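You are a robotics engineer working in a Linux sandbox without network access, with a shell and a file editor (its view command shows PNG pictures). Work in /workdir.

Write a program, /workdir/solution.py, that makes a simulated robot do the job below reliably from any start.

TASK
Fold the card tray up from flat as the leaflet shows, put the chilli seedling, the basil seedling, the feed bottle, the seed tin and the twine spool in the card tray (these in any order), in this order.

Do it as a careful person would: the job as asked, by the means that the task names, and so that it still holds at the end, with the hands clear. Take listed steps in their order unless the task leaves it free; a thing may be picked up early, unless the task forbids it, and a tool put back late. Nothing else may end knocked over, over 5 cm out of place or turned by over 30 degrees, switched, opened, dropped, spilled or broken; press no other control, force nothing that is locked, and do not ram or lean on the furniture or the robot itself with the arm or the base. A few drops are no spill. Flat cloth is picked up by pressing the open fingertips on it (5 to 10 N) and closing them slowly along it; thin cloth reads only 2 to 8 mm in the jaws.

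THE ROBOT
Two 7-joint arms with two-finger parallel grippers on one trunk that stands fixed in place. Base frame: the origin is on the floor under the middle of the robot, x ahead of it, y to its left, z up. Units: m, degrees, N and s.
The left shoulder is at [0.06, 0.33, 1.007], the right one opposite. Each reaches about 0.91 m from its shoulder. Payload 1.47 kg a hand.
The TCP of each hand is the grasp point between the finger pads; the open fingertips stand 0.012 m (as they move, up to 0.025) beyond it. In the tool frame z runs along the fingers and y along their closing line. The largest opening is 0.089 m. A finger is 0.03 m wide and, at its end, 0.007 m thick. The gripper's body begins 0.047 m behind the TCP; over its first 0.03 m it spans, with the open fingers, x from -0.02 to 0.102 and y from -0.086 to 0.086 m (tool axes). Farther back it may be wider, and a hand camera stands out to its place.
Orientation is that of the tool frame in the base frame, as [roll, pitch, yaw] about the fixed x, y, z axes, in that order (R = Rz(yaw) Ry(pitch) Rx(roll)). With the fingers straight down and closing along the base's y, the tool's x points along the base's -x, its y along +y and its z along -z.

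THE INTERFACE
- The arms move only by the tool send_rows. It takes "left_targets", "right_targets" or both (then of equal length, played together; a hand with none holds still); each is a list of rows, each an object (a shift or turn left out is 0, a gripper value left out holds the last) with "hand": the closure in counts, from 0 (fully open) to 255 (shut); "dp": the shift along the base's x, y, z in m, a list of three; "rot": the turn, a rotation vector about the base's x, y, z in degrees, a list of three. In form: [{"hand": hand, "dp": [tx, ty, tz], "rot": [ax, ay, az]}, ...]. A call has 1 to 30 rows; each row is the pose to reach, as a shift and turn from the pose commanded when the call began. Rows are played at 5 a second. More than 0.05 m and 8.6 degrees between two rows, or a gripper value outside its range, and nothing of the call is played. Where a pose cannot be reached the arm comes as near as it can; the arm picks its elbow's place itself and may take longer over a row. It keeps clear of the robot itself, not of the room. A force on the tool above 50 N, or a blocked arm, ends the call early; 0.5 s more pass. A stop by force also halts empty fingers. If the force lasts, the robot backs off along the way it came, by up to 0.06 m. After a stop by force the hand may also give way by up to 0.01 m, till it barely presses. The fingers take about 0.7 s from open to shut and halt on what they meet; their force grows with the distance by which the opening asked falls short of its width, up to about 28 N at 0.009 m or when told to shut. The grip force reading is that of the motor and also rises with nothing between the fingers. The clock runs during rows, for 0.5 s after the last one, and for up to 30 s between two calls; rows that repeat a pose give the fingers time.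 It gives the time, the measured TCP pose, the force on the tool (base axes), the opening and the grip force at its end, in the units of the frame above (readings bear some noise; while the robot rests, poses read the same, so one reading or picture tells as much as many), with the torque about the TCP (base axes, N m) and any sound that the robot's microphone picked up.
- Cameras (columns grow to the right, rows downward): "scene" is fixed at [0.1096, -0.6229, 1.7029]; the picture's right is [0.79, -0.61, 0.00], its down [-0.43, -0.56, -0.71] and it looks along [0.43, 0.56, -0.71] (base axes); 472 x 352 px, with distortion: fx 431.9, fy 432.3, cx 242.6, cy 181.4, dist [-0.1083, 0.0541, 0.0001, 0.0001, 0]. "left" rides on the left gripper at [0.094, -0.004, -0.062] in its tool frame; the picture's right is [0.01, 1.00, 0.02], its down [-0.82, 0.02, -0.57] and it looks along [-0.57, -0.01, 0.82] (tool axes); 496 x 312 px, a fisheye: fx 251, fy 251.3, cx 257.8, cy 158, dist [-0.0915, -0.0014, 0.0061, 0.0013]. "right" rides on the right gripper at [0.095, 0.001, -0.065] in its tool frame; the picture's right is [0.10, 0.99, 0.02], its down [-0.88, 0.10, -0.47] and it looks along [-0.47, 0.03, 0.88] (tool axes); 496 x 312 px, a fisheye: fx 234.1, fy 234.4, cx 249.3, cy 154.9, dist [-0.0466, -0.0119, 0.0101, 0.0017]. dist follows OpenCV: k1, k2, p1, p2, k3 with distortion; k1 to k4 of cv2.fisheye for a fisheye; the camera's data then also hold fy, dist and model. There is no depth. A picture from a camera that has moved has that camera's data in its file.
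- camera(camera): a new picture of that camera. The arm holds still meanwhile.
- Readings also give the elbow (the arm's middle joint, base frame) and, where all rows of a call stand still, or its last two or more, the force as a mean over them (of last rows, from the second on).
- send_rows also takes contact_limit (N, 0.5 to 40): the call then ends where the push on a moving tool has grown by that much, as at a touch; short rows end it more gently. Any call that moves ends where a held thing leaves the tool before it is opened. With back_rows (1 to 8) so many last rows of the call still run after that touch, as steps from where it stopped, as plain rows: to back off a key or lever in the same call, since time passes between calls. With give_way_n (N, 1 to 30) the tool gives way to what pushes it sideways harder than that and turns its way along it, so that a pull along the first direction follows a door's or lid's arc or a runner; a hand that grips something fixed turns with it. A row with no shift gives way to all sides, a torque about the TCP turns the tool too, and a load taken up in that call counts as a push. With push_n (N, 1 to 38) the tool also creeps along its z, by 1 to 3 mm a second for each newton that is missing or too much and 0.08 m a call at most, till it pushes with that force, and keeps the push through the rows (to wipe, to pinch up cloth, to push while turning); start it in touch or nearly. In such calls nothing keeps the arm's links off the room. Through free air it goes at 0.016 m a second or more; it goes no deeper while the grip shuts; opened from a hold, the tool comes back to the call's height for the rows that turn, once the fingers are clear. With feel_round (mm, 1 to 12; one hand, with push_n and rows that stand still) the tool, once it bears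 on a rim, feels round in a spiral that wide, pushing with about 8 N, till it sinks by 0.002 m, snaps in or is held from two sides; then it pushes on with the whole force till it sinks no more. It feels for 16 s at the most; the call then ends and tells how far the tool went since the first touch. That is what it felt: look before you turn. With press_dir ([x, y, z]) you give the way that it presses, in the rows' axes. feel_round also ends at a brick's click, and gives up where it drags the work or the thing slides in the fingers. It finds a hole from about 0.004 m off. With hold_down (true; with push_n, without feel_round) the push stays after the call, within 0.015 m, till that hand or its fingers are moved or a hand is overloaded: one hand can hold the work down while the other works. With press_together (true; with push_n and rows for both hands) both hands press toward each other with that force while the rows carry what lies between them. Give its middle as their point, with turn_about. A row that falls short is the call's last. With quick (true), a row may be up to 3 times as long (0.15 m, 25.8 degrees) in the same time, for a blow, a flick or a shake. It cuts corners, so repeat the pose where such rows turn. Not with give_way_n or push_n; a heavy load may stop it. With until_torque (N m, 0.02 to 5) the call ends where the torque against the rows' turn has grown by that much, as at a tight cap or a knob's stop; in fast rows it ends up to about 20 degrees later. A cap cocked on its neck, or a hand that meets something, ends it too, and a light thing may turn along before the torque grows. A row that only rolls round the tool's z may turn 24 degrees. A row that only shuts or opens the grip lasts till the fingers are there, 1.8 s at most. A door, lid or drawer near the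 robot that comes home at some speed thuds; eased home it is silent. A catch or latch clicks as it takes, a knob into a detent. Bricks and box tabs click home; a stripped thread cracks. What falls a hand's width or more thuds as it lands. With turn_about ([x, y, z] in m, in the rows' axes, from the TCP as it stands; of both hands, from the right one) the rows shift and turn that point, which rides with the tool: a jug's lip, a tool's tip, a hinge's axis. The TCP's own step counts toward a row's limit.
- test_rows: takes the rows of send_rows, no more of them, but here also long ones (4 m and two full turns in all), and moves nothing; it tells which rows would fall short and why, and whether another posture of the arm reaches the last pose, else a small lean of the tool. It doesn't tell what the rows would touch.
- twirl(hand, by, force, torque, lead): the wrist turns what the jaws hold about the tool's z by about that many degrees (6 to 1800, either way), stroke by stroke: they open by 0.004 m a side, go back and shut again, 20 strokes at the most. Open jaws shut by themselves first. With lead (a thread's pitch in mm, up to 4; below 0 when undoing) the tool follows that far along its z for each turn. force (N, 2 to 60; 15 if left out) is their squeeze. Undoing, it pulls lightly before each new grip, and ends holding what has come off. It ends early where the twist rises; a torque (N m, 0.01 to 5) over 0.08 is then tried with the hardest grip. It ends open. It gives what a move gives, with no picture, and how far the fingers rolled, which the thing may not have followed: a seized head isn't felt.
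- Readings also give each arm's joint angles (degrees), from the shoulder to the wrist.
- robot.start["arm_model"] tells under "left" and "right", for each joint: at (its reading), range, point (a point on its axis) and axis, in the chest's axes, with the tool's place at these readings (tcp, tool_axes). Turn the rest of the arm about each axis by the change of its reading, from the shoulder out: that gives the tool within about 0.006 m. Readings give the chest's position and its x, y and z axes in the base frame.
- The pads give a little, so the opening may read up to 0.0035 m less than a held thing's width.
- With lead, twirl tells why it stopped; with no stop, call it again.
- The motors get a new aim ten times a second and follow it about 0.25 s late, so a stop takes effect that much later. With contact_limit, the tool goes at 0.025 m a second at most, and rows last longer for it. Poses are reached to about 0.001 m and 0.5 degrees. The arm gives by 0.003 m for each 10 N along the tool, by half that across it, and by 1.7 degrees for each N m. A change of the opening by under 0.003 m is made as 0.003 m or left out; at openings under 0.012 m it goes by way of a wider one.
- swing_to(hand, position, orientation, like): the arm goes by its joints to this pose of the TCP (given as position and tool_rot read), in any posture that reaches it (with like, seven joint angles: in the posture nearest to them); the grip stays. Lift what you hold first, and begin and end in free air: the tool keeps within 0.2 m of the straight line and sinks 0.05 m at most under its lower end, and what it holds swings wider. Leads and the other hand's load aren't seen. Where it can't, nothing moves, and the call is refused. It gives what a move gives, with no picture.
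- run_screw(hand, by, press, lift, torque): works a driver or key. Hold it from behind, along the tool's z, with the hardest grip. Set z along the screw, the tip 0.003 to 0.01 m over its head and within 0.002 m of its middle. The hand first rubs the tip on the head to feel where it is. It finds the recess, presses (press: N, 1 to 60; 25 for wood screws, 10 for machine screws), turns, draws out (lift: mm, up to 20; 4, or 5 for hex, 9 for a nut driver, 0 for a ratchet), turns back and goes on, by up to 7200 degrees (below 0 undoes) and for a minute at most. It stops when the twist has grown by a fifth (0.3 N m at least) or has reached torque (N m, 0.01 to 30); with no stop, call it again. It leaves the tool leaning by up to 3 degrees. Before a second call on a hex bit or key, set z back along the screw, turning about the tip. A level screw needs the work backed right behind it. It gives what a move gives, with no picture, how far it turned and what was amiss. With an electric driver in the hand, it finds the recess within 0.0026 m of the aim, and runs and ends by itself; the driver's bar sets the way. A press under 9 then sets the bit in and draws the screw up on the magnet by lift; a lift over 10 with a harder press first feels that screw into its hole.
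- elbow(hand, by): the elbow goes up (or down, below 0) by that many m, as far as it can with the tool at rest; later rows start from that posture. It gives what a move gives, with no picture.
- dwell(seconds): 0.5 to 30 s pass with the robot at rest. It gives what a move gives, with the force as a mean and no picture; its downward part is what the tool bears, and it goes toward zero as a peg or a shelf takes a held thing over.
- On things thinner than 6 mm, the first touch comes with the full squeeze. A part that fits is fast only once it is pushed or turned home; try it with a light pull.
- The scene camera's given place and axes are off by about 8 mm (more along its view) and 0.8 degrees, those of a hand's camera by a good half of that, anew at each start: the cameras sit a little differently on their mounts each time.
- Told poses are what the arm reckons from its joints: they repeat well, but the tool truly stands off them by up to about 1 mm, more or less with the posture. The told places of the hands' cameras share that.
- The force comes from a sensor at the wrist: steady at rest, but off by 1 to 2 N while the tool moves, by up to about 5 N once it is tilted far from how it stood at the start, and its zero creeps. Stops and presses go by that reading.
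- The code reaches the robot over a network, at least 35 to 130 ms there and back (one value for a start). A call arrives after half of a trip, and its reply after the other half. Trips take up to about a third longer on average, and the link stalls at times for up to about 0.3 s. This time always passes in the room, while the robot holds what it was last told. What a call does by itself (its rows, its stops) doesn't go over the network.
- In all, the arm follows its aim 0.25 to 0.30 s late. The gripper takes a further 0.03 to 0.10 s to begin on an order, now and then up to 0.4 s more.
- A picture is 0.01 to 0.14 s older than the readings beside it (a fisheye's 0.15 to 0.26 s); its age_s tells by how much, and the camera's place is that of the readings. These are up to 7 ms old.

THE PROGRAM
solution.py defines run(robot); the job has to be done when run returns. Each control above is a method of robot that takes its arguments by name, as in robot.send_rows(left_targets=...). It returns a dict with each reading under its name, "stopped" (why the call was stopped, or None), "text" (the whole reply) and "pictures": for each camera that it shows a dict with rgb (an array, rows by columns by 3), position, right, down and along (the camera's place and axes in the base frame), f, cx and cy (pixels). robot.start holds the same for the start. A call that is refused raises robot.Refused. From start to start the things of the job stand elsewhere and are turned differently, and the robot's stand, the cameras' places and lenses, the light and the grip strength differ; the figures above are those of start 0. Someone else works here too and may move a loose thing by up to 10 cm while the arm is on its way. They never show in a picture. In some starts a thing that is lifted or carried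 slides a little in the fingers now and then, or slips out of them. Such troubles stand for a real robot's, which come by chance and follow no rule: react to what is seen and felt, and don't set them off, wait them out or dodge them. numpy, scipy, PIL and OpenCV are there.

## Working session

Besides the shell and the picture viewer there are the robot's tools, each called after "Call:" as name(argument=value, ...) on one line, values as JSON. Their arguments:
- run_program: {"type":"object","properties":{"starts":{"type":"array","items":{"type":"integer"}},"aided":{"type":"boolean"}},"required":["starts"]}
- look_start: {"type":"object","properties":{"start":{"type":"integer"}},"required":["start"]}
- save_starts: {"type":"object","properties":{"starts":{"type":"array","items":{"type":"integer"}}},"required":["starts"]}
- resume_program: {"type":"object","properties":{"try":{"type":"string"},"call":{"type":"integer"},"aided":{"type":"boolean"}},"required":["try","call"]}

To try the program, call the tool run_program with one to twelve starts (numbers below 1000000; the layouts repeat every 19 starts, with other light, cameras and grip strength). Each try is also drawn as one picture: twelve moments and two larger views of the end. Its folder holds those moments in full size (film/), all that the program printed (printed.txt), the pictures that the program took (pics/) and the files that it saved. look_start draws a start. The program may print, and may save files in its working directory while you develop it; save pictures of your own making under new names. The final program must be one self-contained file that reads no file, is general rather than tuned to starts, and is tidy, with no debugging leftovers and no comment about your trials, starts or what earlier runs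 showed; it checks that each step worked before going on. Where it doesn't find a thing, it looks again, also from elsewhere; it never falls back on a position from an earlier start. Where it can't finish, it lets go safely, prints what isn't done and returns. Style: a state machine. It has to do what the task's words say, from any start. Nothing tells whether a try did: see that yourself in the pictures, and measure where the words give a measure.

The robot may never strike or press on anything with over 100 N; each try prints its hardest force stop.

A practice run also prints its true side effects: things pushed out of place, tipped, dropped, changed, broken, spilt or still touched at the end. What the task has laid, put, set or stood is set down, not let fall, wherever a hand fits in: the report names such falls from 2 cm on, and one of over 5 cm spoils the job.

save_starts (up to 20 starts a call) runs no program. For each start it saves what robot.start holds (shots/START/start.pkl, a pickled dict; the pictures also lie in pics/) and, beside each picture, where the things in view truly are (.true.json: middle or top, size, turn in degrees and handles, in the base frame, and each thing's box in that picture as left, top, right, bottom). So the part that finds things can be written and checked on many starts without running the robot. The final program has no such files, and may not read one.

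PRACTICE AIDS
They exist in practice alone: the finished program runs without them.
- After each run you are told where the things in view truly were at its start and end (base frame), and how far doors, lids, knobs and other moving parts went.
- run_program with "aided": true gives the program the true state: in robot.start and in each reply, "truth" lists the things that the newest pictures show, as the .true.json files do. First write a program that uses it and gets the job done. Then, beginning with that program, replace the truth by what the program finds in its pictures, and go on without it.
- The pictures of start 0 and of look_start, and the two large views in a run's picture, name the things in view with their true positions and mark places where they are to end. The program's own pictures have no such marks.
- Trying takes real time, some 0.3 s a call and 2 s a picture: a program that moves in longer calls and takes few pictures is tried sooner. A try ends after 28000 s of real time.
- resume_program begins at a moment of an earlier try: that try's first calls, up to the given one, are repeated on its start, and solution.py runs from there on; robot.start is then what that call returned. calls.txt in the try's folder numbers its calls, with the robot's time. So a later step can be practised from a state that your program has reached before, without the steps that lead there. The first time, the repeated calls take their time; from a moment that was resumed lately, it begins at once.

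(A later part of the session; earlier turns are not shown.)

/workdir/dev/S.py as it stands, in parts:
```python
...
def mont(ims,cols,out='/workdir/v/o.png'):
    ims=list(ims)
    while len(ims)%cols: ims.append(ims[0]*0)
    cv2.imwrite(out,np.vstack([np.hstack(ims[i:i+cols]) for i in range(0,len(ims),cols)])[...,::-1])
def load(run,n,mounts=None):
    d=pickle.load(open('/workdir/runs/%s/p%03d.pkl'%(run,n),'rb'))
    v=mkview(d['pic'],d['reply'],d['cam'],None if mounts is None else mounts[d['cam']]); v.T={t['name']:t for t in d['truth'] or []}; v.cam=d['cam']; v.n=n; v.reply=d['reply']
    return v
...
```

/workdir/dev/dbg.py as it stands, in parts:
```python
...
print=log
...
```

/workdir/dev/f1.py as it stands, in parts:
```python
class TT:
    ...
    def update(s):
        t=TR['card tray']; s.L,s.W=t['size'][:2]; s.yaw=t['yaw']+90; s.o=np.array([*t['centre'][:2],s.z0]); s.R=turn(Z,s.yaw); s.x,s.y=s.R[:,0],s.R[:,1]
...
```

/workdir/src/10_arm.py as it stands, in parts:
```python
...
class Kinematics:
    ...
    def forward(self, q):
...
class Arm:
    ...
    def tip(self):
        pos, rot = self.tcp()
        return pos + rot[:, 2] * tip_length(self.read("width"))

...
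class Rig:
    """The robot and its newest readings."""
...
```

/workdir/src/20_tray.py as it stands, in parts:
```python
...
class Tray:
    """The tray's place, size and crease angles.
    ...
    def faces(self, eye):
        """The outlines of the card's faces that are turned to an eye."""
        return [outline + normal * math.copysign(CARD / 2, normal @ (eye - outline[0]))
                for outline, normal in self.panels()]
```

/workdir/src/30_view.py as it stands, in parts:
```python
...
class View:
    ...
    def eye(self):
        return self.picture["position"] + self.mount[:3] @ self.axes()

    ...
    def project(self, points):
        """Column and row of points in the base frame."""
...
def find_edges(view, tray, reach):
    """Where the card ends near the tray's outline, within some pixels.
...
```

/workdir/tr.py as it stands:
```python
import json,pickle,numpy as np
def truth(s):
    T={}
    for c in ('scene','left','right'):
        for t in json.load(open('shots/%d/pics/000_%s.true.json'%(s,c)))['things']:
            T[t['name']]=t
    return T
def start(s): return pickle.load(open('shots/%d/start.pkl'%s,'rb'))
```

```bash
cd /workdir && cat > dev/t5.py <<'E'
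from S import *
class Rb: pass
def give(s,q,F):
    rb=Rb(); rb.start=tr.start(s); g=Rig(rb); a=g.right
    p,R,_,_=a.model.forward(np.radians(q)); g.reply['right_joint angles']=q; g.reply['right_position']=p; g.reply['right_tool_rot']=Rotation.from_matrix(R).as_euler('xyz',degrees=True)
    d=a.give(np.array(F,float)); print(a.tip(),d,np.linalg.norm(d))
give(0,[37,62,4,58,6,49,141],[6,0,35]); give(3,[54,36,2,105,10,27,140],[6,0,35])
E
python3 dev/t5.py; grep -E "^(7|8|9|10) " runs/016_start8/full.txt runs/017_start8/full.txt | cut -c1-230; dev/lg 030_start3 120 | grep " see " | cut -c1-50 | paste - - -
```

```text
[0.6195 0.1603 0.7568] [0.0118 0.0046 0.0326] 0.034948160272100605
[0.3983 0.1892 0.7585] [0.0107 0.0072 0.0266] 0.029592723778275022
runs/016_start8/full.txt:7 send_rows right t=19.3 p[0.5308 0.1669 0.7389] F[1.5, -2.3, 30.4] w0.0 g20.7 q[ 40  48   5  85   9  36 126] |  [0.506, 0.206, 0.735] -90.0 t0 []
runs/016_start8/full.txt:8 send_rows right t=20.8 p[0.5301 0.1666 0.7399] F[0.1, -0.2, 1.1] w0.0 g21.1 q[ 40  47   5  86   9  35 126] |  [0.505, 0.206, 0.735] -90.0 t0 ['stops so far: 1', 'stopped in row 2 (right hand): the arm wa
runs/016_start8/full.txt:9 send_rows right t=23.1 p[0.5309 0.167  0.7394] F[2.1, -2.1, 32.1] w0.0 g21.7 q[ 41  46   5  89  10  31 126] |  [0.506, 0.206, 0.735] -90.0 t0 ['stops so far: 1']
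runs/016_start8/full.txt:10 send_rows right t=24.1 p[0.5309 0.167  0.7393] F[4.4, -1.8, 35.5] w0.0 g21.5 q[ 41  46   5  90  10  30 126] |  [0.506, 0.206, 0.735] -90.0 t0 ['stops so far: 1']
runs/017_start8/full.txt:7 send_rows right t=19.2 p[0.5311 0.1665 0.7389] F[0.3, -4.5, 35.7] w0.0 g20.9 q[ 40  48   5  85  10  36 126] |  [0.506, 0.206, 0.735] -90.0 t0 []
runs/017_start8/full.txt:8 send_rows right t=21.1 p[0.5309 0.1662 0.7401] F[-0.3, -0.5, 1.3] w0.0 g21.4 q[ 40  47   5  87  10  34 126] |  [0.506, 0.206, 0.735] -90.0 t0 ['stopped in row 4 (right hand): the arm was blocked; the com
runs/017_start8/full.txt:9 send_rows right t=23.4 p[0.5318 0.1667 0.7393] F[0.7, -3.4, 35.0] w0.0 g21.1 q[ 41  46   5  89  10  30 125] |  [0.506, 0.207, 0.735] -89.0 t0 []
runs/017_start8/full.txt:10 send_rows right t=24.2 p[0.5318 0.1667 0.7393] F[0.6, -3.3, 35.1] w0.0 g21.1 q[ 41  46   5  89  10  30 125] |  [0.506, 0.207, 0.735] -89.0 t0 []
  [88] see 1.00 err xy [-0.1 -0.5] yaw 0.2 L  [0.4	  [105] see 1.00 err xy [-0.4 -0.7] yaw 0.1 L fw=3	  [113] see 0.91 err xy [-1.1 -1.3] yaw 0.1 L fw=8
  [121] see 0.91 err xy [-1.4 -0.5] yaw 0.1 L fw=8	  [138] see 0.88 err xy [-1.  -1.2] yaw 0.7 L bw=3	  [146] see 0.74 err xy [ 0.4 -1.1] yaw 0.8 L bw=8
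  [153] see 0.63 err xy [ 0.3 -1.2] yaw -0.2  bw=8	  [160] see 0.62 err xy [-0.6 -0.2] yaw 0.7 L bw=8	  [170] see 0.51 err xy [-1.3 -0.2] yaw 0.7 L bw=8
  [177] see 0.46 err xy [-0.8 -0.3] yaw 0.6 L bw=8	  [184] see 0.49 err xy [-0.9 -0.3] yaw 0.7 L bw=7	  [193] see 0.81 err xy [-0.8 -0. ] yaw 0.5 L bw=9
  [210] see 0.78 err xy [-0.8  0.1] yaw 0.4 L bw=9	  [217] see 0.74 err xy [-1.  -1.2] yaw 0.3 L bw=9	  [226] see 0.83 err xy [-1.1 -0.1] yaw 0.2 L bw=9
  [234] see 0.81 err xy [-1.1  0.1] yaw 0.2 L bw=9	  [237] see 0.56 err xy [-1.9 -0.4] yaw 0.1 L bw=9	  [247] see 0.39 err xy [0.  0.4] yaw 0.6 LW  bw=9
  [256] see 0.86 err xy [ 0.5 -0.3] yaw 0.7 L bw=9	  [273] see 0.85 err xy [-0.  -1.3] yaw -0.2  bw=9	  [289] see 0.86 err xy [-0.1 -0.5] yaw -0.3  bw=9
  [296] see 0.67 err xy [-0.5 -6.2] yaw -0.2  bw=9	  [305] see 0.65 err xy [-0.6 -7.2] yaw -0.2  bw=9	  [313] see 0.76 err xy [-0.3 -7.1] yaw -0.3  bw=9
  [316] see 0.73 err xy [ 1.5 -7.3] yaw 0.3 L bw=9	  [322] see 0.79 err xy [-0.9 -0.2] yaw -0.4  bw=9	  [325] see 0.59 err xy [-1.8 -0.3] yaw -0.6  bw=9
```

```bash
cd /workdir && cat >> dev/S.py <<'E'
def state(run,n):
    vals,M=pickle.load(open('/workdir/runs/%s/s%03d.pkl'%(run,n),'rb')); t=Tray(0); t.values.update(vals); return load(run,n,M),t
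E
cat > dev/t6.py <<'E'
from S import *
ims=[]
for n in map(int,sys.argv[2:]):
    v,t=state(sys.argv[1],n); im=cv2.resize(v.rgb.astype('u1'),None,fx=2,fy=2,interpolation=cv2.INTER_CUBIC)
    W,N,Fd,_=find_edges(v,t,3); P=v.project(W@np.concatenate(t.faces(v.eye())))
    for p,f in zip(P,Fd):
        cv2.circle(im,tuple(np.round(p*2+.5).astype(int)),1,(0,0,255) if np.linalg.norm(p-f)<1.5 else (255,0,0),-1)
    ims.append(im[:420,180:820])
mont(ims,2)
E
python3 dev/t6.py 030_start3 146 184 210 217 234 325
```

```text
(no output)
```

View /workdir/v/o.png

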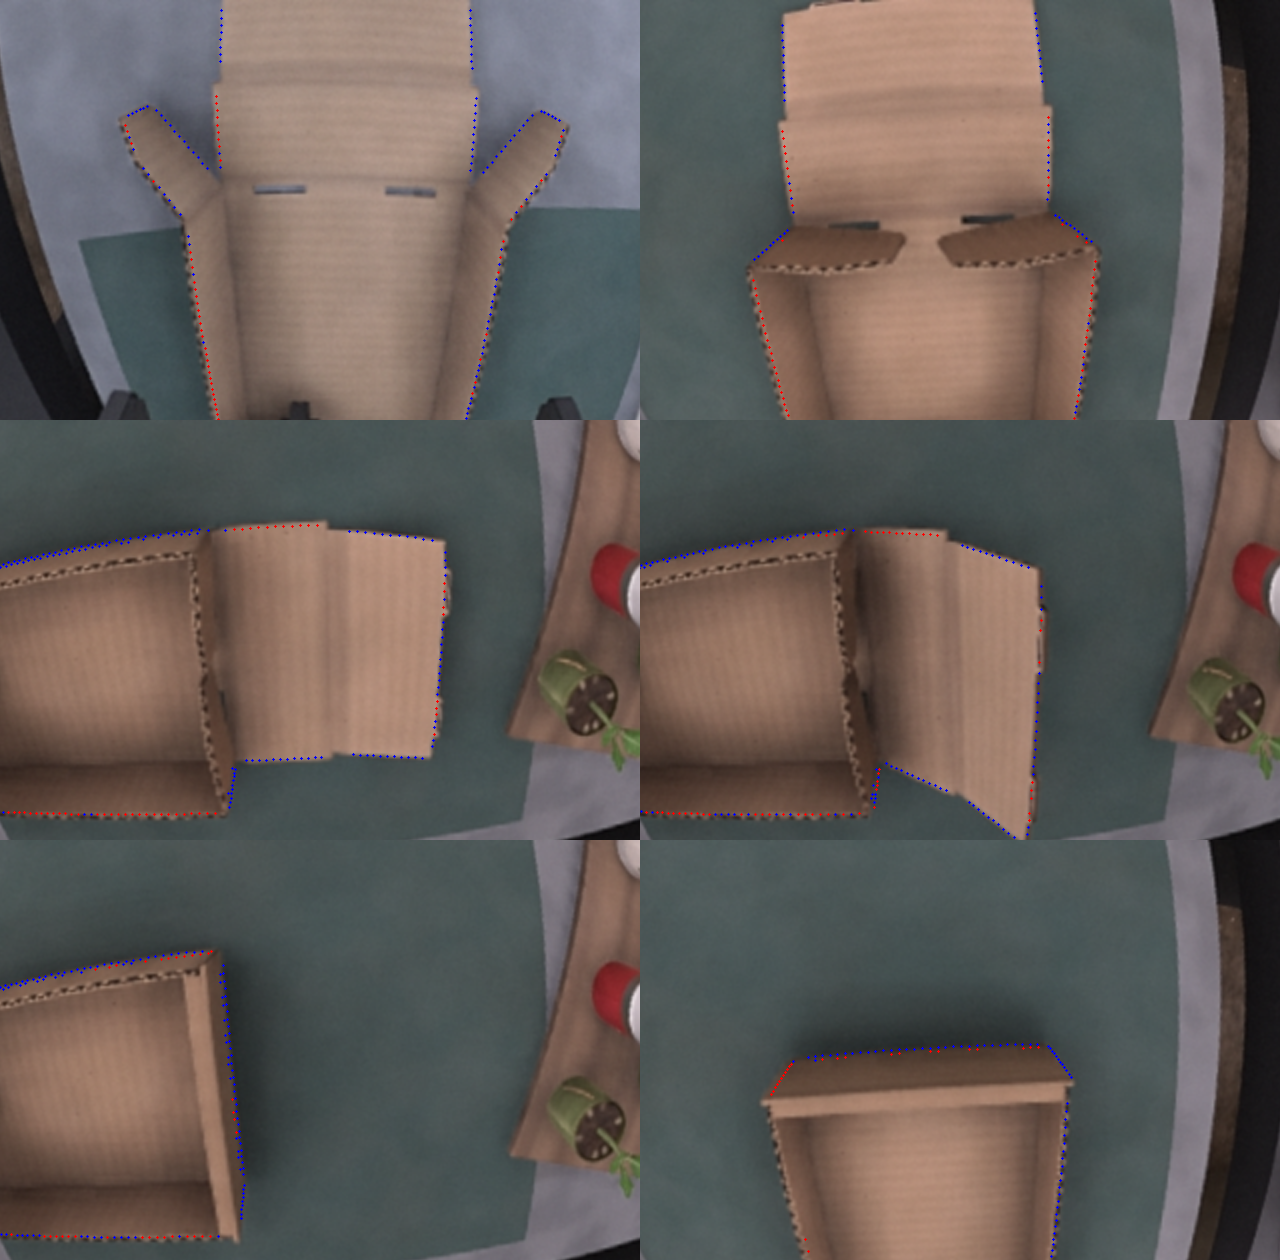

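```bash
cd /workdir && ls && wc -l src/*.py dev/* 2>/dev/null | tail -50 && cat src/00_head.py src/10_arm.py
```

```text
__pycache__
dev
pics
runs
shots
solution.py
src
start0
tr.py
v
   54 src/00_head.py
  198 src/10_arm.py
   71 src/20_tray.py
  212 src/30_view.py
   28 src/40_eyes.py
  188 src/50_fold.py
    2 dev/L
   29 dev/S.py
   15 dev/cam.py
   36 dev/dbg.py
   17 dev/e1.py
   56 dev/e10.py
   22 dev/e11.py
   34 dev/e2.py
   18 dev/e3.py
   10 dev/e4.py
   11 dev/e5.py
   12 dev/e6.py
   24 dev/e7.py
    9 dev/e8.py
   17 dev/e9.py
   79 dev/f1.py
    3 dev/fl
   19 dev/g1.py
    8 dev/layouts.py
    2 dev/lg
  104 dev/lib0.py
    2 dev/mk
   10 dev/mont.py
   11 dev/o1.py
   10 dev/o2.py
   18 dev/o3.py
    1 dev/saved.py
    4 dev/sv
    8 dev/t1.py
    8 dev/t2.py
   11 dev/t3.py
    9 dev/t4.py
    7 dev/t5.py
    9 dev/t6.py
 1386 total
"""Fold a roll-end card tray from its flat blank and pack five small things into it."""
import itertools
import math

import cv2
import numpy as np
from scipy import ndimage, optimize
from scipy.spatial.transform import Rotation

X, Y, Z = np.eye(3)
HANDS = ("left", "right")


class Trouble(Exception):
    """A step did not come out as it should."""


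def sind(a):
    return np.sin(np.radians(a))


def cosd(a):
    return np.cos(np.radians(a))


def unit(v):
    v = np.asarray(v, float)
    return v / np.linalg.norm(v)


def turn(axis, degrees):
    return Rotation.from_rotvec(unit(axis) * math.radians(degrees)).as_matrix()


def turn_between(a, b):
    """The rotation vector, in degrees, that takes orientation a to b."""
    return np.degrees(Rotation.from_matrix(b @ a.T).as_rotvec())


def upright(azimuth):
    """Fingers straight down, the hand's camera toward this compass angle."""
    x = np.array([cosd(azimuth), sind(azimuth), 0.0])
    return np.column_stack([x, np.cross(-Z, x), -Z])


def azimuth_of(rot):
    return math.degrees(math.atan2(rot[1, 0], rot[0, 0]))


def leaning(rot, toward, degrees):
    """The orientation with the wrist tipped toward a level direction."""
    return turn(np.cross(Z, toward), degrees) @ rot


# ---------------------------------------------------------------- arms

OPEN = 0.089
FINGER_HALF_WIDTH = 0.015
FINGER_END = 0.006
JOINT_STIFFNESS = np.array([1500, 1500, 1000, 1000, 1000, 800, 800])  # N m per radian


def tip_length(width):
    """How far the fingertips stand beyond the TCP: they swing on 55 mm links."""
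    return math.sqrt(0.055 ** 2 - (width / 2 - 0.009) ** 2) - 0.0293


class Kinematics:
    """One arm's joint model, to judge reach and to pick elbow-up postures."""

    def __init__(self, start, hand):
        model, chest = start["arm_model"][hand], np.array(start["chest position"])
        self.at, self.range = np.radians(model["at"]), np.radians(model["range"])
        self.points = np.array(model["point"]) + chest
        self.axes = np.array([unit(a) for a in model["axis"]])
        self.cross = [np.cross(np.eye(3), a) for a in self.axes]
        self.tcp, self.rot = np.array(model["tcp"]) + chest, np.array(model["tool_axes"]).T
        self.shoulder = self.points[0]

    def forward(self, q):
        rot, shift, points, axes = np.eye(3), np.zeros(3), [], []
        for point, axis, k, d in zip(self.points, self.axes, self.cross, q - self.at):
            points.append(rot @ point + shift)
            axes.append(rot @ axis)
            step = np.eye(3) + math.sin(d) * k + (1 - math.cos(d)) * k @ k
            shift, rot = shift + rot @ (point - step @ point), rot @ step
        return rot @ self.tcp + shift, rot @ self.rot, np.array(points), np.array(axes)

    def posture(self, pos, rot):
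        """Joint angles in degrees for this pose, or None where it is out of reach."""
        wrist = pos - 0.25 * rot[:, 2] - self.shoulder
        q = np.array([self.axes[0, 2] * math.atan2(wrist[1], wrist[0]), 0.3, 0, 1.5, 0, 1.2, 0])
        centring = np.array([0, 0, 0.3, 0, 0.1, 0, 0])
        for i in range(45):
            at, at_rot, points, axes = self.forward(q)
            error = np.r_[pos - at, 0.3 * np.radians(turn_between(at_rot, rot))]
            jac = np.vstack([np.cross(axes, at - points).T, 0.3 * axes.T])
            inverse = jac.T @ np.linalg.inv(jac @ jac.T + 4e-4 * np.eye(6))
            dq = inverse @ error
            if i < 32:
                dq -= (np.eye(7) - inverse @ jac) @ (centring * q)
            q = q + dq / max(1, np.abs(dq).max() / 0.4)
            q[6] = (q[6] + math.pi) % (2 * math.pi) - math.pi
            q[:6] = np.clip(q[:6], self.range[:6, 0] + 0.03, self.range[:6, 1] - 0.03)
        return np.degrees(q) if np.linalg.norm(error) < 5e-4 else None

    def reaches(self, pos, rot, spare=0.02):
        return self.posture(pos + spare * unit((pos - self.shoulder) * [1, 1, 0]), rot) is not None


class Arm:
    """One arm. Its places are those of the point midway between the fingertips' ends."""

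    def __init__(self, rig, hand):
        self.rig, self.hand = rig, hand
        self.end = 1 if hand == "left" else -1
        self.model = Kinematics(rig.robot.start, hand)
        self.opening = self.read("width")
        self.aim = self.tcp()
        self.crept = False

    def read(self, name):
        return self.rig.reply[f"{self.hand}_{name}"]

    def tcp(self):
        rot = Rotation.from_euler("xyz", self.read("tool_rot"), degrees=True).as_matrix()
        return np.array(self.read("position")), rot

    def force(self):
        return np.array(self.read("ft_force"))

    def tip(self):
        pos, rot = self.tcp()
        return pos + rot[:, 2] * tip_length(self.read("width"))

    def aimed_tip(self):
        return self.aim[0] + self.aim[1][:, 2] * tip_length(self.opening)

    def give(self, force):
        """How far the fingertips yield to a force: aiming that far beyond a contact exerts it."""
        _, _, points, axes = self.model.forward(np.radians(self.read("joint angles")))
        levers = np.cross(axes, self.tip() - points)
        along = self.tcp()[1][:, 2]
        return levers.T @ (levers @ force / JOINT_STIFFNESS) + 0.00015 * (force + along * (along @ force))

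    def _rows(self, way, step):
        tip, rot, width = self.aimed_tip(), self.aim[1], self.opening
        for to_tip, to_rot, to_width in way:
            to_tip = tip if to_tip is None else np.asarray(to_tip, float)
            to_rot = rot if to_rot is None else to_rot
            to_width = width if to_width is None else float(np.clip(to_width, 0, OPEN))
            spin = turn_between(rot, to_rot)
            count = max(1, math.ceil(np.linalg.norm(to_tip - tip) / step),
                        math.ceil(np.linalg.norm(spin) / 8), math.ceil(abs(to_width - width) / step))
            for part in np.arange(1, count + 1) / count:
                r = Rotation.from_rotvec(np.radians(spin) * part).as_matrix() @ rot
                w = width + (to_width - width) * part
                yield tip + (to_tip - tip) * part - r[:, 2] * tip_length(w), r, w
            tip, rot, width = to_tip, to_rot, to_width

    def follow(self, way, step=0.035, **options):
        """Go through (place, orientation, opening) points; None keeps the last. Tells why it stopped."""
        rows = list(self._rows(way, step))
        for first in range(0, len(rows), 30):
            part, targets = rows[first:first + 30], []
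            for pos, rot, width in part:
                row = {"dp": (pos - self.aim[0]).tolist(), "rot": turn_between(self.aim[1], rot).tolist()}
                if width != self.opening:
                    row["hand"], self.opening = round(255 * (1 - width / OPEN)), width
                targets.append(row)
            reply = self.rig.call("send_rows", **{self.hand + "_targets": targets}, **options)
            self.aim = part[-1][:2]
            if reply["stopped"]:
                self.aim = self.tcp()
                return reply["stopped"]
            self._reckon(options.get("press_dir"))
        return None

    def _reckon(self, pressed):
        """Keep track of the aim, which the robot moves by itself while it presses."""
        if pressed:
            creep = (self.tip() - self.give(self.force()) - self.aimed_tip()) @ pressed
            self.aim, self.crept = (self.aim[0] + creep * np.array(pressed), self.aim[1]), True
        elif np.linalg.norm(self.force()) < 1.0 and (self.crept or np.linalg.norm(self.tcp()[0] - self.aim[0]) > 0.002):
            self.aim, self.crept = self.tcp(), False

    def go(self, tip=None, rot=None, width=None, **options):
        return self.follow([(tip, rot, width)], **options)

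    def shift(self, by, **options):
        return self.go(self.aimed_tip() + by, **options)

    def travel(self, tip, rot, width, over):
        """Go straight up to at least some height, across, and down to a pose."""
        self.relax()
        here = self.aimed_tip()
        way = [(np.r_[here[:2], max(here[2], over)], None, None), (np.r_[tip[:2], max(tip[2], over)], rot, width)]
        if abs(azimuth_of(rot) - azimuth_of(self.aim[1])) > 150:
            way.insert(1, ((way[0][0] + way[1][0]) / 2, upright(0), None))
        self.follow(way + [(tip, None, None)] * int(tip[2] < over))

    def swing(self, tip, rot):
        """Go by the joints, through free air, into the elbow-up posture for a pose."""
        pos = tip - rot[:, 2] * tip_length(self.opening)
        like = self.model.posture(pos, rot)
        if like is None:
            raise Trouble(f"the {self.hand} arm cannot reach {np.round(tip, 2)}")
        self.rig.call("swing_to", hand=self.hand, position=pos.tolist(), like=like.tolist(),
                      orientation=Rotation.from_matrix(rot).as_euler("xyz", degrees=True).tolist())
        self.aim = self.tcp()

    def touch_down(self, depth, force=2.0):
        """Go down gently until the fingers bear on something; gives their height there."""
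        if not self.shift(-depth * Z, step=0.002, contact_limit=force):
            raise Trouble(f"the {self.hand} hand felt nothing under it")
        return self.tip()[2]

    def press(self, toward, force, way=(), rest=0, **options):
        """Keep up a push in one direction while following a way and for some rows after it."""
        return self.follow([*way] + [(None, None, None)] * rest, push_n=force, press_dir=toward.tolist(), **options)

    def hold_down(self, force, brace=np.zeros(3)):
        """Press on what lies under the fingers, and sideways with the brace force, until moved again."""
        lead = self.give(brace - force * Z) * [1.2, 1.2, 0.6]
        self.press(-Z, force, [(self.aimed_tip() + lead, None, None)], rest=4, step=0.004, hold_down=True)

    def relax(self):
        """Take the load off the fingers without dragging what they bear on."""
        if np.linalg.norm(self.force()) > 2.5:
            self.go(self.tip(), step=0.008)


class Rig:
    """The robot and its newest readings."""

    def __init__(self, robot):
        self.robot, self.reply = robot, robot.start
        self.clicks = 0
        self.left, self.right = (Arm(self, hand) for hand in HANDS)

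    def arm(self, end):
        """The arm on the side of the tray's left (1) or right (-1) end."""
        return self.left if end > 0 else self.right

    def call(self, control, **arguments):
        reply = getattr(self.robot, control)(**arguments)
        if "left_position" in reply:
            self.reply = reply
        self.clicks += "click" in reply["text"].lower()
        return reply
```

```bash
cd /workdir && cat src/20_tray.py src/30_view.py src/40_eyes.py
```

```text
# ---------------------------------------------------------------- the tray

BOTH = (-1, 1)
CARD = 0.003
TOP_STRIP = 0.007
PLACE = ("x", "y", "yaw")
SIZE = ("length", "width", "height")


class Tray:
    """The tray's place, size and crease angles.

    Its x runs from the front wall (side -1) to the back wall (side 1), its y from the right end (-1)
    to the left end (1), its z up from the table.
    """

    def __init__(self, table):
        self.values = dict(x=0.5, y=0.2, z=table, yaw=0.0, length=0.22, width=0.135, height=0.055)
        self.values.update({(crease, i): 0.0 for crease in ("wall", "outer", "top", "inner") for i in BOTH})
        self.values.update({("ear", side, end): 0.0 for side in BOTH for end in BOTH})

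    def __getitem__(self, key):
        return self.values[key]

    def __setitem__(self, key, value):
        self.values[key] = value

    def axes(self):
        c, s = cosd(self["yaw"]), sind(self["yaw"])
        return np.array([[c, s, 0], [-s, c, 0], [0, 0, 1]])

    def at(self, x=0.0, y=0.0, z=0.0):
        return np.array([self["x"], self["y"], self["z"]]) + np.array([x, y, z]) @ self.axes()

    def local(self, point):
        return self.axes() @ (point - self.at())

    def measures(self):
        """Half the floor's width, half its length, and the walls' height."""
        return self["width"] / 2, self["length"] / 2, self["height"]

    def panels(self):
        """Each panel's outline halfway through the card, and its normal."""
        w, l, h = self.measures()
        plain = [(np.zeros(3), X, Y, [(-w, -l), (w, -l), (w, l), (-w, l)])]
        for side in BOTH:
            root, up = side * w * X, side * cosd(self["wall", side]) * X + sind(self["wall", side]) * Z
            inward, hinge, ear = np.cross(up, side * Y), l - CARD, 0.935 * w
            plain.append((root, Y, up, [(-hinge, 0), (hinge, 0), (hinge, h), (-hinge, h)]))
            for end in BOTH:
                along = end * cosd(self["ear", side, end]) * Y + sind(self["ear", side, end]) * inward
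                outline = [(0, 0.003), (ear, 0.003), (ear, 0.64 * h), (0.62 * ear, h - 0.0047), (0, h - 0.0018)]
                plain.append((root + end * hinge * Y, along, up, outline))
        for end in BOTH:
            root, angle = end * l * Y, 0
            for crease, run, near, far in (("outer", h, w, w), ("top", TOP_STRIP, w - 0.0026, w - 0.0026),
                                           ("inner", h - 0.0015, w - 0.0026, w - 0.0056)):
                angle += self[crease, end]
                along = end * cosd(angle) * Y + sind(angle) * Z
                plain.append((root, X, along, [(-near, 0), (near, 0), (far, run), (-far, run)]))
                root = root + run * along
        axes, origin = self.axes(), self.at(z=CARD / 2)
        return [(origin + (root + np.array(outline) @ [a, b]) @ axes, np.cross(a, b) @ axes)
                for root, a, b, outline in plain]

    def faces(self, eye):
        """The outlines of the card's faces that are turned to an eye."""
        return [outline + normal * math.copysign(CARD / 2, normal @ (eye - outline[0]))
                for outline, normal in self.panels()]


# ---------------------------------------------------------------- pictures

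CARD_WARMTH = 0.5  # by how much log(red / blue) of the card exceeds that of the grey table
MAP_STEP = 0.004


def box(xs, ys, zs):
    return np.array([[x, y, z] for x in xs for y in ys for z in zs])


def hand_boxes(width):
    """The two fingers, the gripper with its camera and the wrist, as boxes in the tool frame."""
    tip, parts = tip_length(width), []
    for side in BOTH:
        parts.append(box((-0.016, 0.016), side * (width / 2 + np.array([-0.001, 0.012])), (tip - 0.045, tip + 0.001)))
        parts.append(box((-0.021, 0.021), side * (width / 2 + np.array([-0.004, 0.04])), (-0.09, tip - 0.04)))
    return parts + [box((-0.045, 0.045), (-0.06, 0.06), (-0.33, -0.047)), box((0, 0.125), (-0.05, 0.05), (-0.11, -0.047))]


class View:
    """A picture of a hand's camera. The mount holds that camera's shift (m) and turn (rad) on its bracket."""

    def __init__(self, picture, mount):
        self.picture, self.mount = picture, mount
        self.rgb = picture["rgb"].astype(np.float32)
        self.logs = np.log(cv2.GaussianBlur(self.rgb, (0, 0), 0.7) + 6)
        self.shape = self.rgb.shape[:2]
        rows, columns = np.indices(self.shape)
        self.clear = (np.hypot(columns - picture["cx"], rows - picture["cy"]) < 0.47 * self.shape[1]).astype(np.uint8)
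        self.clear[:2] = self.clear[-2:] = 0

    def eye(self):
        return self.picture["position"] + self.mount[:3] @ self.axes()

    def axes(self):
        return np.array([self.picture[name] for name in ("right", "down", "along")])

    def project(self, points):
        """Column and row of points in the base frame."""
        c, k = self.picture, self.picture["dist"]
        seen = (points - self.eye()) @ self.axes().T
        seen = seen + np.cross(self.mount[3:], seen)
        off = np.hypot(seen[..., 0], seen[..., 1]) + 1e-9
        angle = np.minimum(np.arctan2(off, seen[..., 2]), 1.5)
        if c.get("model") == "fisheye":
            radius = angle * np.polyval([*k[::-1], 1], angle ** 2)
        else:
            radius = np.minimum(np.tan(angle), 1.3)
            radius = radius * np.polyval([k[4], k[1], k[0], 1], radius ** 2)
        return seen[..., :2] * (radius / off)[..., None] * [c["f"], c["fy"]] + [c["cx"], c["cy"]]

    def draw(self, shapes):
        """The pixels that some flat outlines cover."""
        mask = np.zeros(self.shape, np.uint8)
        for corners in shapes:
            points = np.concatenate(np.linspace(corners, np.roll(corners, -1, 0), 6, endpoint=False, axis=1))
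            cv2.fillPoly(mask, [np.round(self.project(points) * 16).astype(np.int32)], 1, shift=4)
        return mask

    def hide(self, corners):
        """Leave out the pixels behind a box."""
        if ((corners - self.eye()) @ self.axes()[2]).max() > 0:
            hull = cv2.convexHull(np.round(self.project(corners)).astype(np.int32))
            cv2.fillConvexPoly(self.clear, hull, 0)
            cv2.polylines(self.clear, [hull], True, 0, 12)

    def card_warmth(self, tray):
        """The warmth that the card has in this picture."""
        covered = (self.draw(tray.faces(self.eye())) & self.clear) > 0
        if covered.sum() < 300:
            raise Trouble("the tray is not in view")
        return np.percentile((self.logs[..., 0] - self.logs[..., 2])[covered], 55)


def sample(image, pixels):
    pixels = pixels.astype(np.float32)
    return cv2.remap(image.astype(np.float32, copy=False), pixels[..., 0], pixels[..., 1], cv2.INTER_LINEAR)


def level_grid(centre, reach, step):
    """Points of a level square: rows along x, columns along y."""
    offsets = np.arange(-round(reach / step), round(reach / step) + 1) * step
    return centre + offsets[:, None, None] * X + offsets[None, :, None] * Y


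def search_tray(view, tray, reach, turns, scales=(1.0,)):
    """Move the tray to where its outline suits the warm colours in a view best; gives the match, up to 1."""
    half = round(0.3 / MAP_STEP)
    grid = level_grid(tray.at(), reach + half * MAP_STEP, MAP_STEP)
    pixels, eye = view.project(grid), view.eye()
    clear = (sample(view.clear, pixels) > 0.99).astype(np.float32)
    logs = sample(view.logs, pixels)
    if clear.sum() < 1000:
        return 0.0
    logs -= np.median(logs[clear > 0], axis=0)
    warm = (logs[..., 0] - logs[..., 2] + 0.5 * np.minimum(logs[..., 1] + 0.3, 0)).clip(-0.6, 0.6) * clear
    start, best = dict(tray.values), (0.0, {})

    def summed(image, template):
        return cv2.matchTemplate(image, template, cv2.TM_CCORR)

    for by, scale in itertools.product(turns, scales):
        trial = {"yaw": start["yaw"] + by, **{key: start[key] * scale for key in SIZE}}
        tray.values.update(trial)
        inside = np.zeros((2 * half + 1, 2 * half + 1), np.float32)
        for face in tray.faces(eye):
            cast = eye + (face - eye) * ((tray["z"] - eye[2]) / (face[:, 2] - eye[2]))[:, None] - tray.at()
            cv2.fillPoly(inside, [np.round(cast[:, 1::-1] / MAP_STEP + half).astype(np.int32)], 1)
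        around = cv2.dilate(inside, np.ones((11, 11))) - inside
        inside -= 0.9 * cv2.erode(inside, np.ones((11, 11)))
        n_in, n_out = summed(clear, inside) + 1, summed(clear, around) + 1
        mean_in, mean_out = summed(warm, inside) / n_in, summed(warm, around) / n_out
        spread = np.sqrt(np.maximum(summed(warm ** 2, inside) / n_in - mean_in ** 2, 0))
        match = (mean_in - mean_out - spread) / CARD_WARMTH * np.minimum(1, np.minimum(n_in, n_out) / (0.35 * around.sum()))
        row, column = np.unravel_index(match.argmax(), match.shape)
        if match[row, column] > best[0]:
            best = match[row, column], dict(zip("xy", grid[row + half, column + half]), **trial)
    tray.values.update({**start, **best[1]})
    return best[0]


def find_edges(view, tray, reach):
    """Where the card ends near the tray's outline, within some pixels.

    Gives the outline's points (as weights on the faces' corners), their normals in the picture,
    the pixels found, and how many points were looked at.
    """
    faces = tray.faces(view.eye())
    corners, mask = np.concatenate(faces), view.draw(faces)
    pairs = [(first + i, first + (i + 1) % len(face))
             for first, face in zip(np.cumsum([0] + [len(f) for f in faces]), faces) for i in range(len(face))]
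    weights, tangents, one = [], [], np.eye(len(corners))
    for i, j in pairs:
        length = np.linalg.norm(corners[j] - corners[i])
        for part in np.arange(0.005, length - 0.004, 0.004) / length:
            weights.append(one[i] * (1 - part) + one[j] * part)
            tangents.append((corners[j] - corners[i]) * 0.001 / length)
    weights = np.array(weights)
    pixels = view.project(weights @ corners)
    normals = (view.project(weights @ corners + tangents) - pixels)[:, ::-1] * [1, -1]
    normals /= np.linalg.norm(normals, axis=1, keepdims=True) + 1e-9

    def across(image, offsets):
        return sample(image, pixels[:, None] + normals[:, None] * np.array(offsets)[:, None])

    normals *= np.where(across(mask, [2.5]) > 0.5, -1, 1)
    offsets = np.arange(-reach - 3, reach + 3.1, 0.5)
    looked = ((across(mask, [2.5, 4, 6]).max(1) < 0.1) & (across(mask, [-2, -4]).min(1) > 0.9)
              & (across(view.clear, offsets).min(1) > 0.99))
    warmth = view.card_warmth(tray)
    colours = across(view.rgb, offsets)
    card = colours[..., 0] - math.exp(warmth - CARD_WARMTH) * colours[..., 2]
    fall = -ndimage.gaussian_filter1d(card, 2, axis=1, order=1)
    k, rows = fall[:, 6:-6].argmax(1) + 6, np.arange(len(fall))
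    before, peak, after = (fall[rows, k + d] for d in (-1, 0, 1))
    found = offsets[k] + 0.25 * (after - before) / np.maximum(2 * peak - before - after, 1e-3)
    logs = np.log(colours + 6)
    inner, outer = ((logs[..., 0] - logs[..., 2] - warmth)[rows, k + d] for d in (-6, 6))
    good = looked & (peak >= np.maximum(before, after)) & (inner > -0.25) & (inner - outer > 0.18)
    return weights[good], normals[good], (pixels + normals * found[:, None])[good], looked.sum()


def fit_tray(views, tray, free, mounts=(), reaches=(10, 5, 3)):
    """Fit some of the tray's values, and cameras' mounts, to its outline; gives the share of it that fits."""
    spreads = np.array([0.02 if key in ("x", "y", "z") + SIZE else 10.0 for key in free]
                       + ([0.004] * 3 + [0.008] * 3) * len(mounts))
    expected = np.r_[[tray[key] for key in free], np.zeros(6 * len(mounts))]
    guess = (np.concatenate([[tray[key] for key in free], *mounts]) - expected) / spreads

    def misses(scaled, edges):
        values = expected + scaled * spreads
        tray.values.update(zip(free, values))
        for mount, part in zip(mounts, values[len(free):].reshape(-1, 6)):
            mount[:] = part
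        return np.concatenate([((view.project(weights @ np.concatenate(tray.faces(view.eye()))) - found) * normals).sum(1)
                               for view, (weights, normals, found, _) in zip(views, edges)])

    for reach in reaches:
        edges = [find_edges(view, tray, reach) for view in views]
        for _ in range(2):
            miss = misses(guess, edges)
            jac = np.column_stack([(misses(guess + nudge, edges) - miss) * 1e3 for nudge in np.eye(len(guess)) / 1e3])
            move = np.zeros(len(guess))
            for width in (1, 0.5, 0.25, 0.2, 0.2):
                trust = jac.T / (1 + ((miss + jac @ move) / (width * reach)) ** 2)
                move = -np.linalg.solve(trust @ jac + 2 * np.eye(len(guess)), trust @ miss + 2 * guess)
            guess = guess + move
    return (np.abs(misses(guess, edges)) < 1.5).sum() / max(40, sum(found[3] for found in edges))


def find_mat(views, tray):
    """The middle of the front edge of the green mat under the blank, and the mat's turn."""
    grid = level_grid(tray.at(), 0.42, MAP_STEP)
    green, seen, card = (np.zeros(grid.shape[:2]) for _ in range(3))
    for view in views:
        pixels, covered = view.project(grid), view.draw(tray.faces(view.eye()))
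        tint = view.logs @ np.float32([-0.7, 1, -0.3])
        clear = sample(view.clear, pixels) > 0.99
        green += clear * (sample(tint, pixels) - np.median(tint[(covered & view.clear) > 0]))
        seen += clear
        card += sample(covered, pixels)
    green /= np.maximum(seen, 1)
    rim = ndimage.binary_dilation(card > 0.5, iterations=5) & (card < 0.5) & (seen > 0)
    patches, _ = ndimage.label(ndimage.binary_opening(green > np.percentile(green[rim], 80) - 0.08, np.ones((4, 4))))
    points = grid[np.isin(patches, patches[rim]) & (patches > 0)]
    if not 0.02 < len(points) * MAP_STEP ** 2 < 0.2:
        raise Trouble("the mat is not to be seen")
    yaw = (cv2.minAreaRect(points[:, :2].astype(np.float32))[2] + 45) % 90 - 45
    local = points @ turn(Z, yaw)
    return turn(Z, yaw) @ [local[:, 0].min(), (local[:, 1].min() + local[:, 1].max()) / 2, tray["z"]], yaw


class Eyes:
    """Takes pictures with the hands' cameras."""

    def __init__(self, rig):
        self.rig = rig
        self.mounts = {hand: np.zeros(6) for hand in HANDS}

    def snap(self, arm):
        self.rig.call("dwell", seconds=0.5)
        view = View(self.rig.call("camera", camera=arm.hand)["pictures"][arm.hand], self.mounts[arm.hand])
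        for each in (self.rig.left, self.rig.right):
            pos, rot = each.tcp()
            for corners in hand_boxes(each.read("width"))[:4 if each is arm else None]:
                view.hide(pos + corners @ rot.T)
        return view

    def look(self, arm, target, azimuth, height):
        """A picture of a place, with the open fingers some height above it and clear of the line of sight."""
        rot = upright(azimuth)
        tip = target + height * Z + (0.4 * height - 0.06) * rot[:, 0]
        for _ in range(12):
            if arm.model.reaches(tip, rot):
                break
            tip = tip + 0.02 * unit((arm.model.shoulder - tip) * [1, 1, 0])
        arm.travel(tip, rot, OPEN, over=target[2] + 0.14)
        return self.snap(arm)
```

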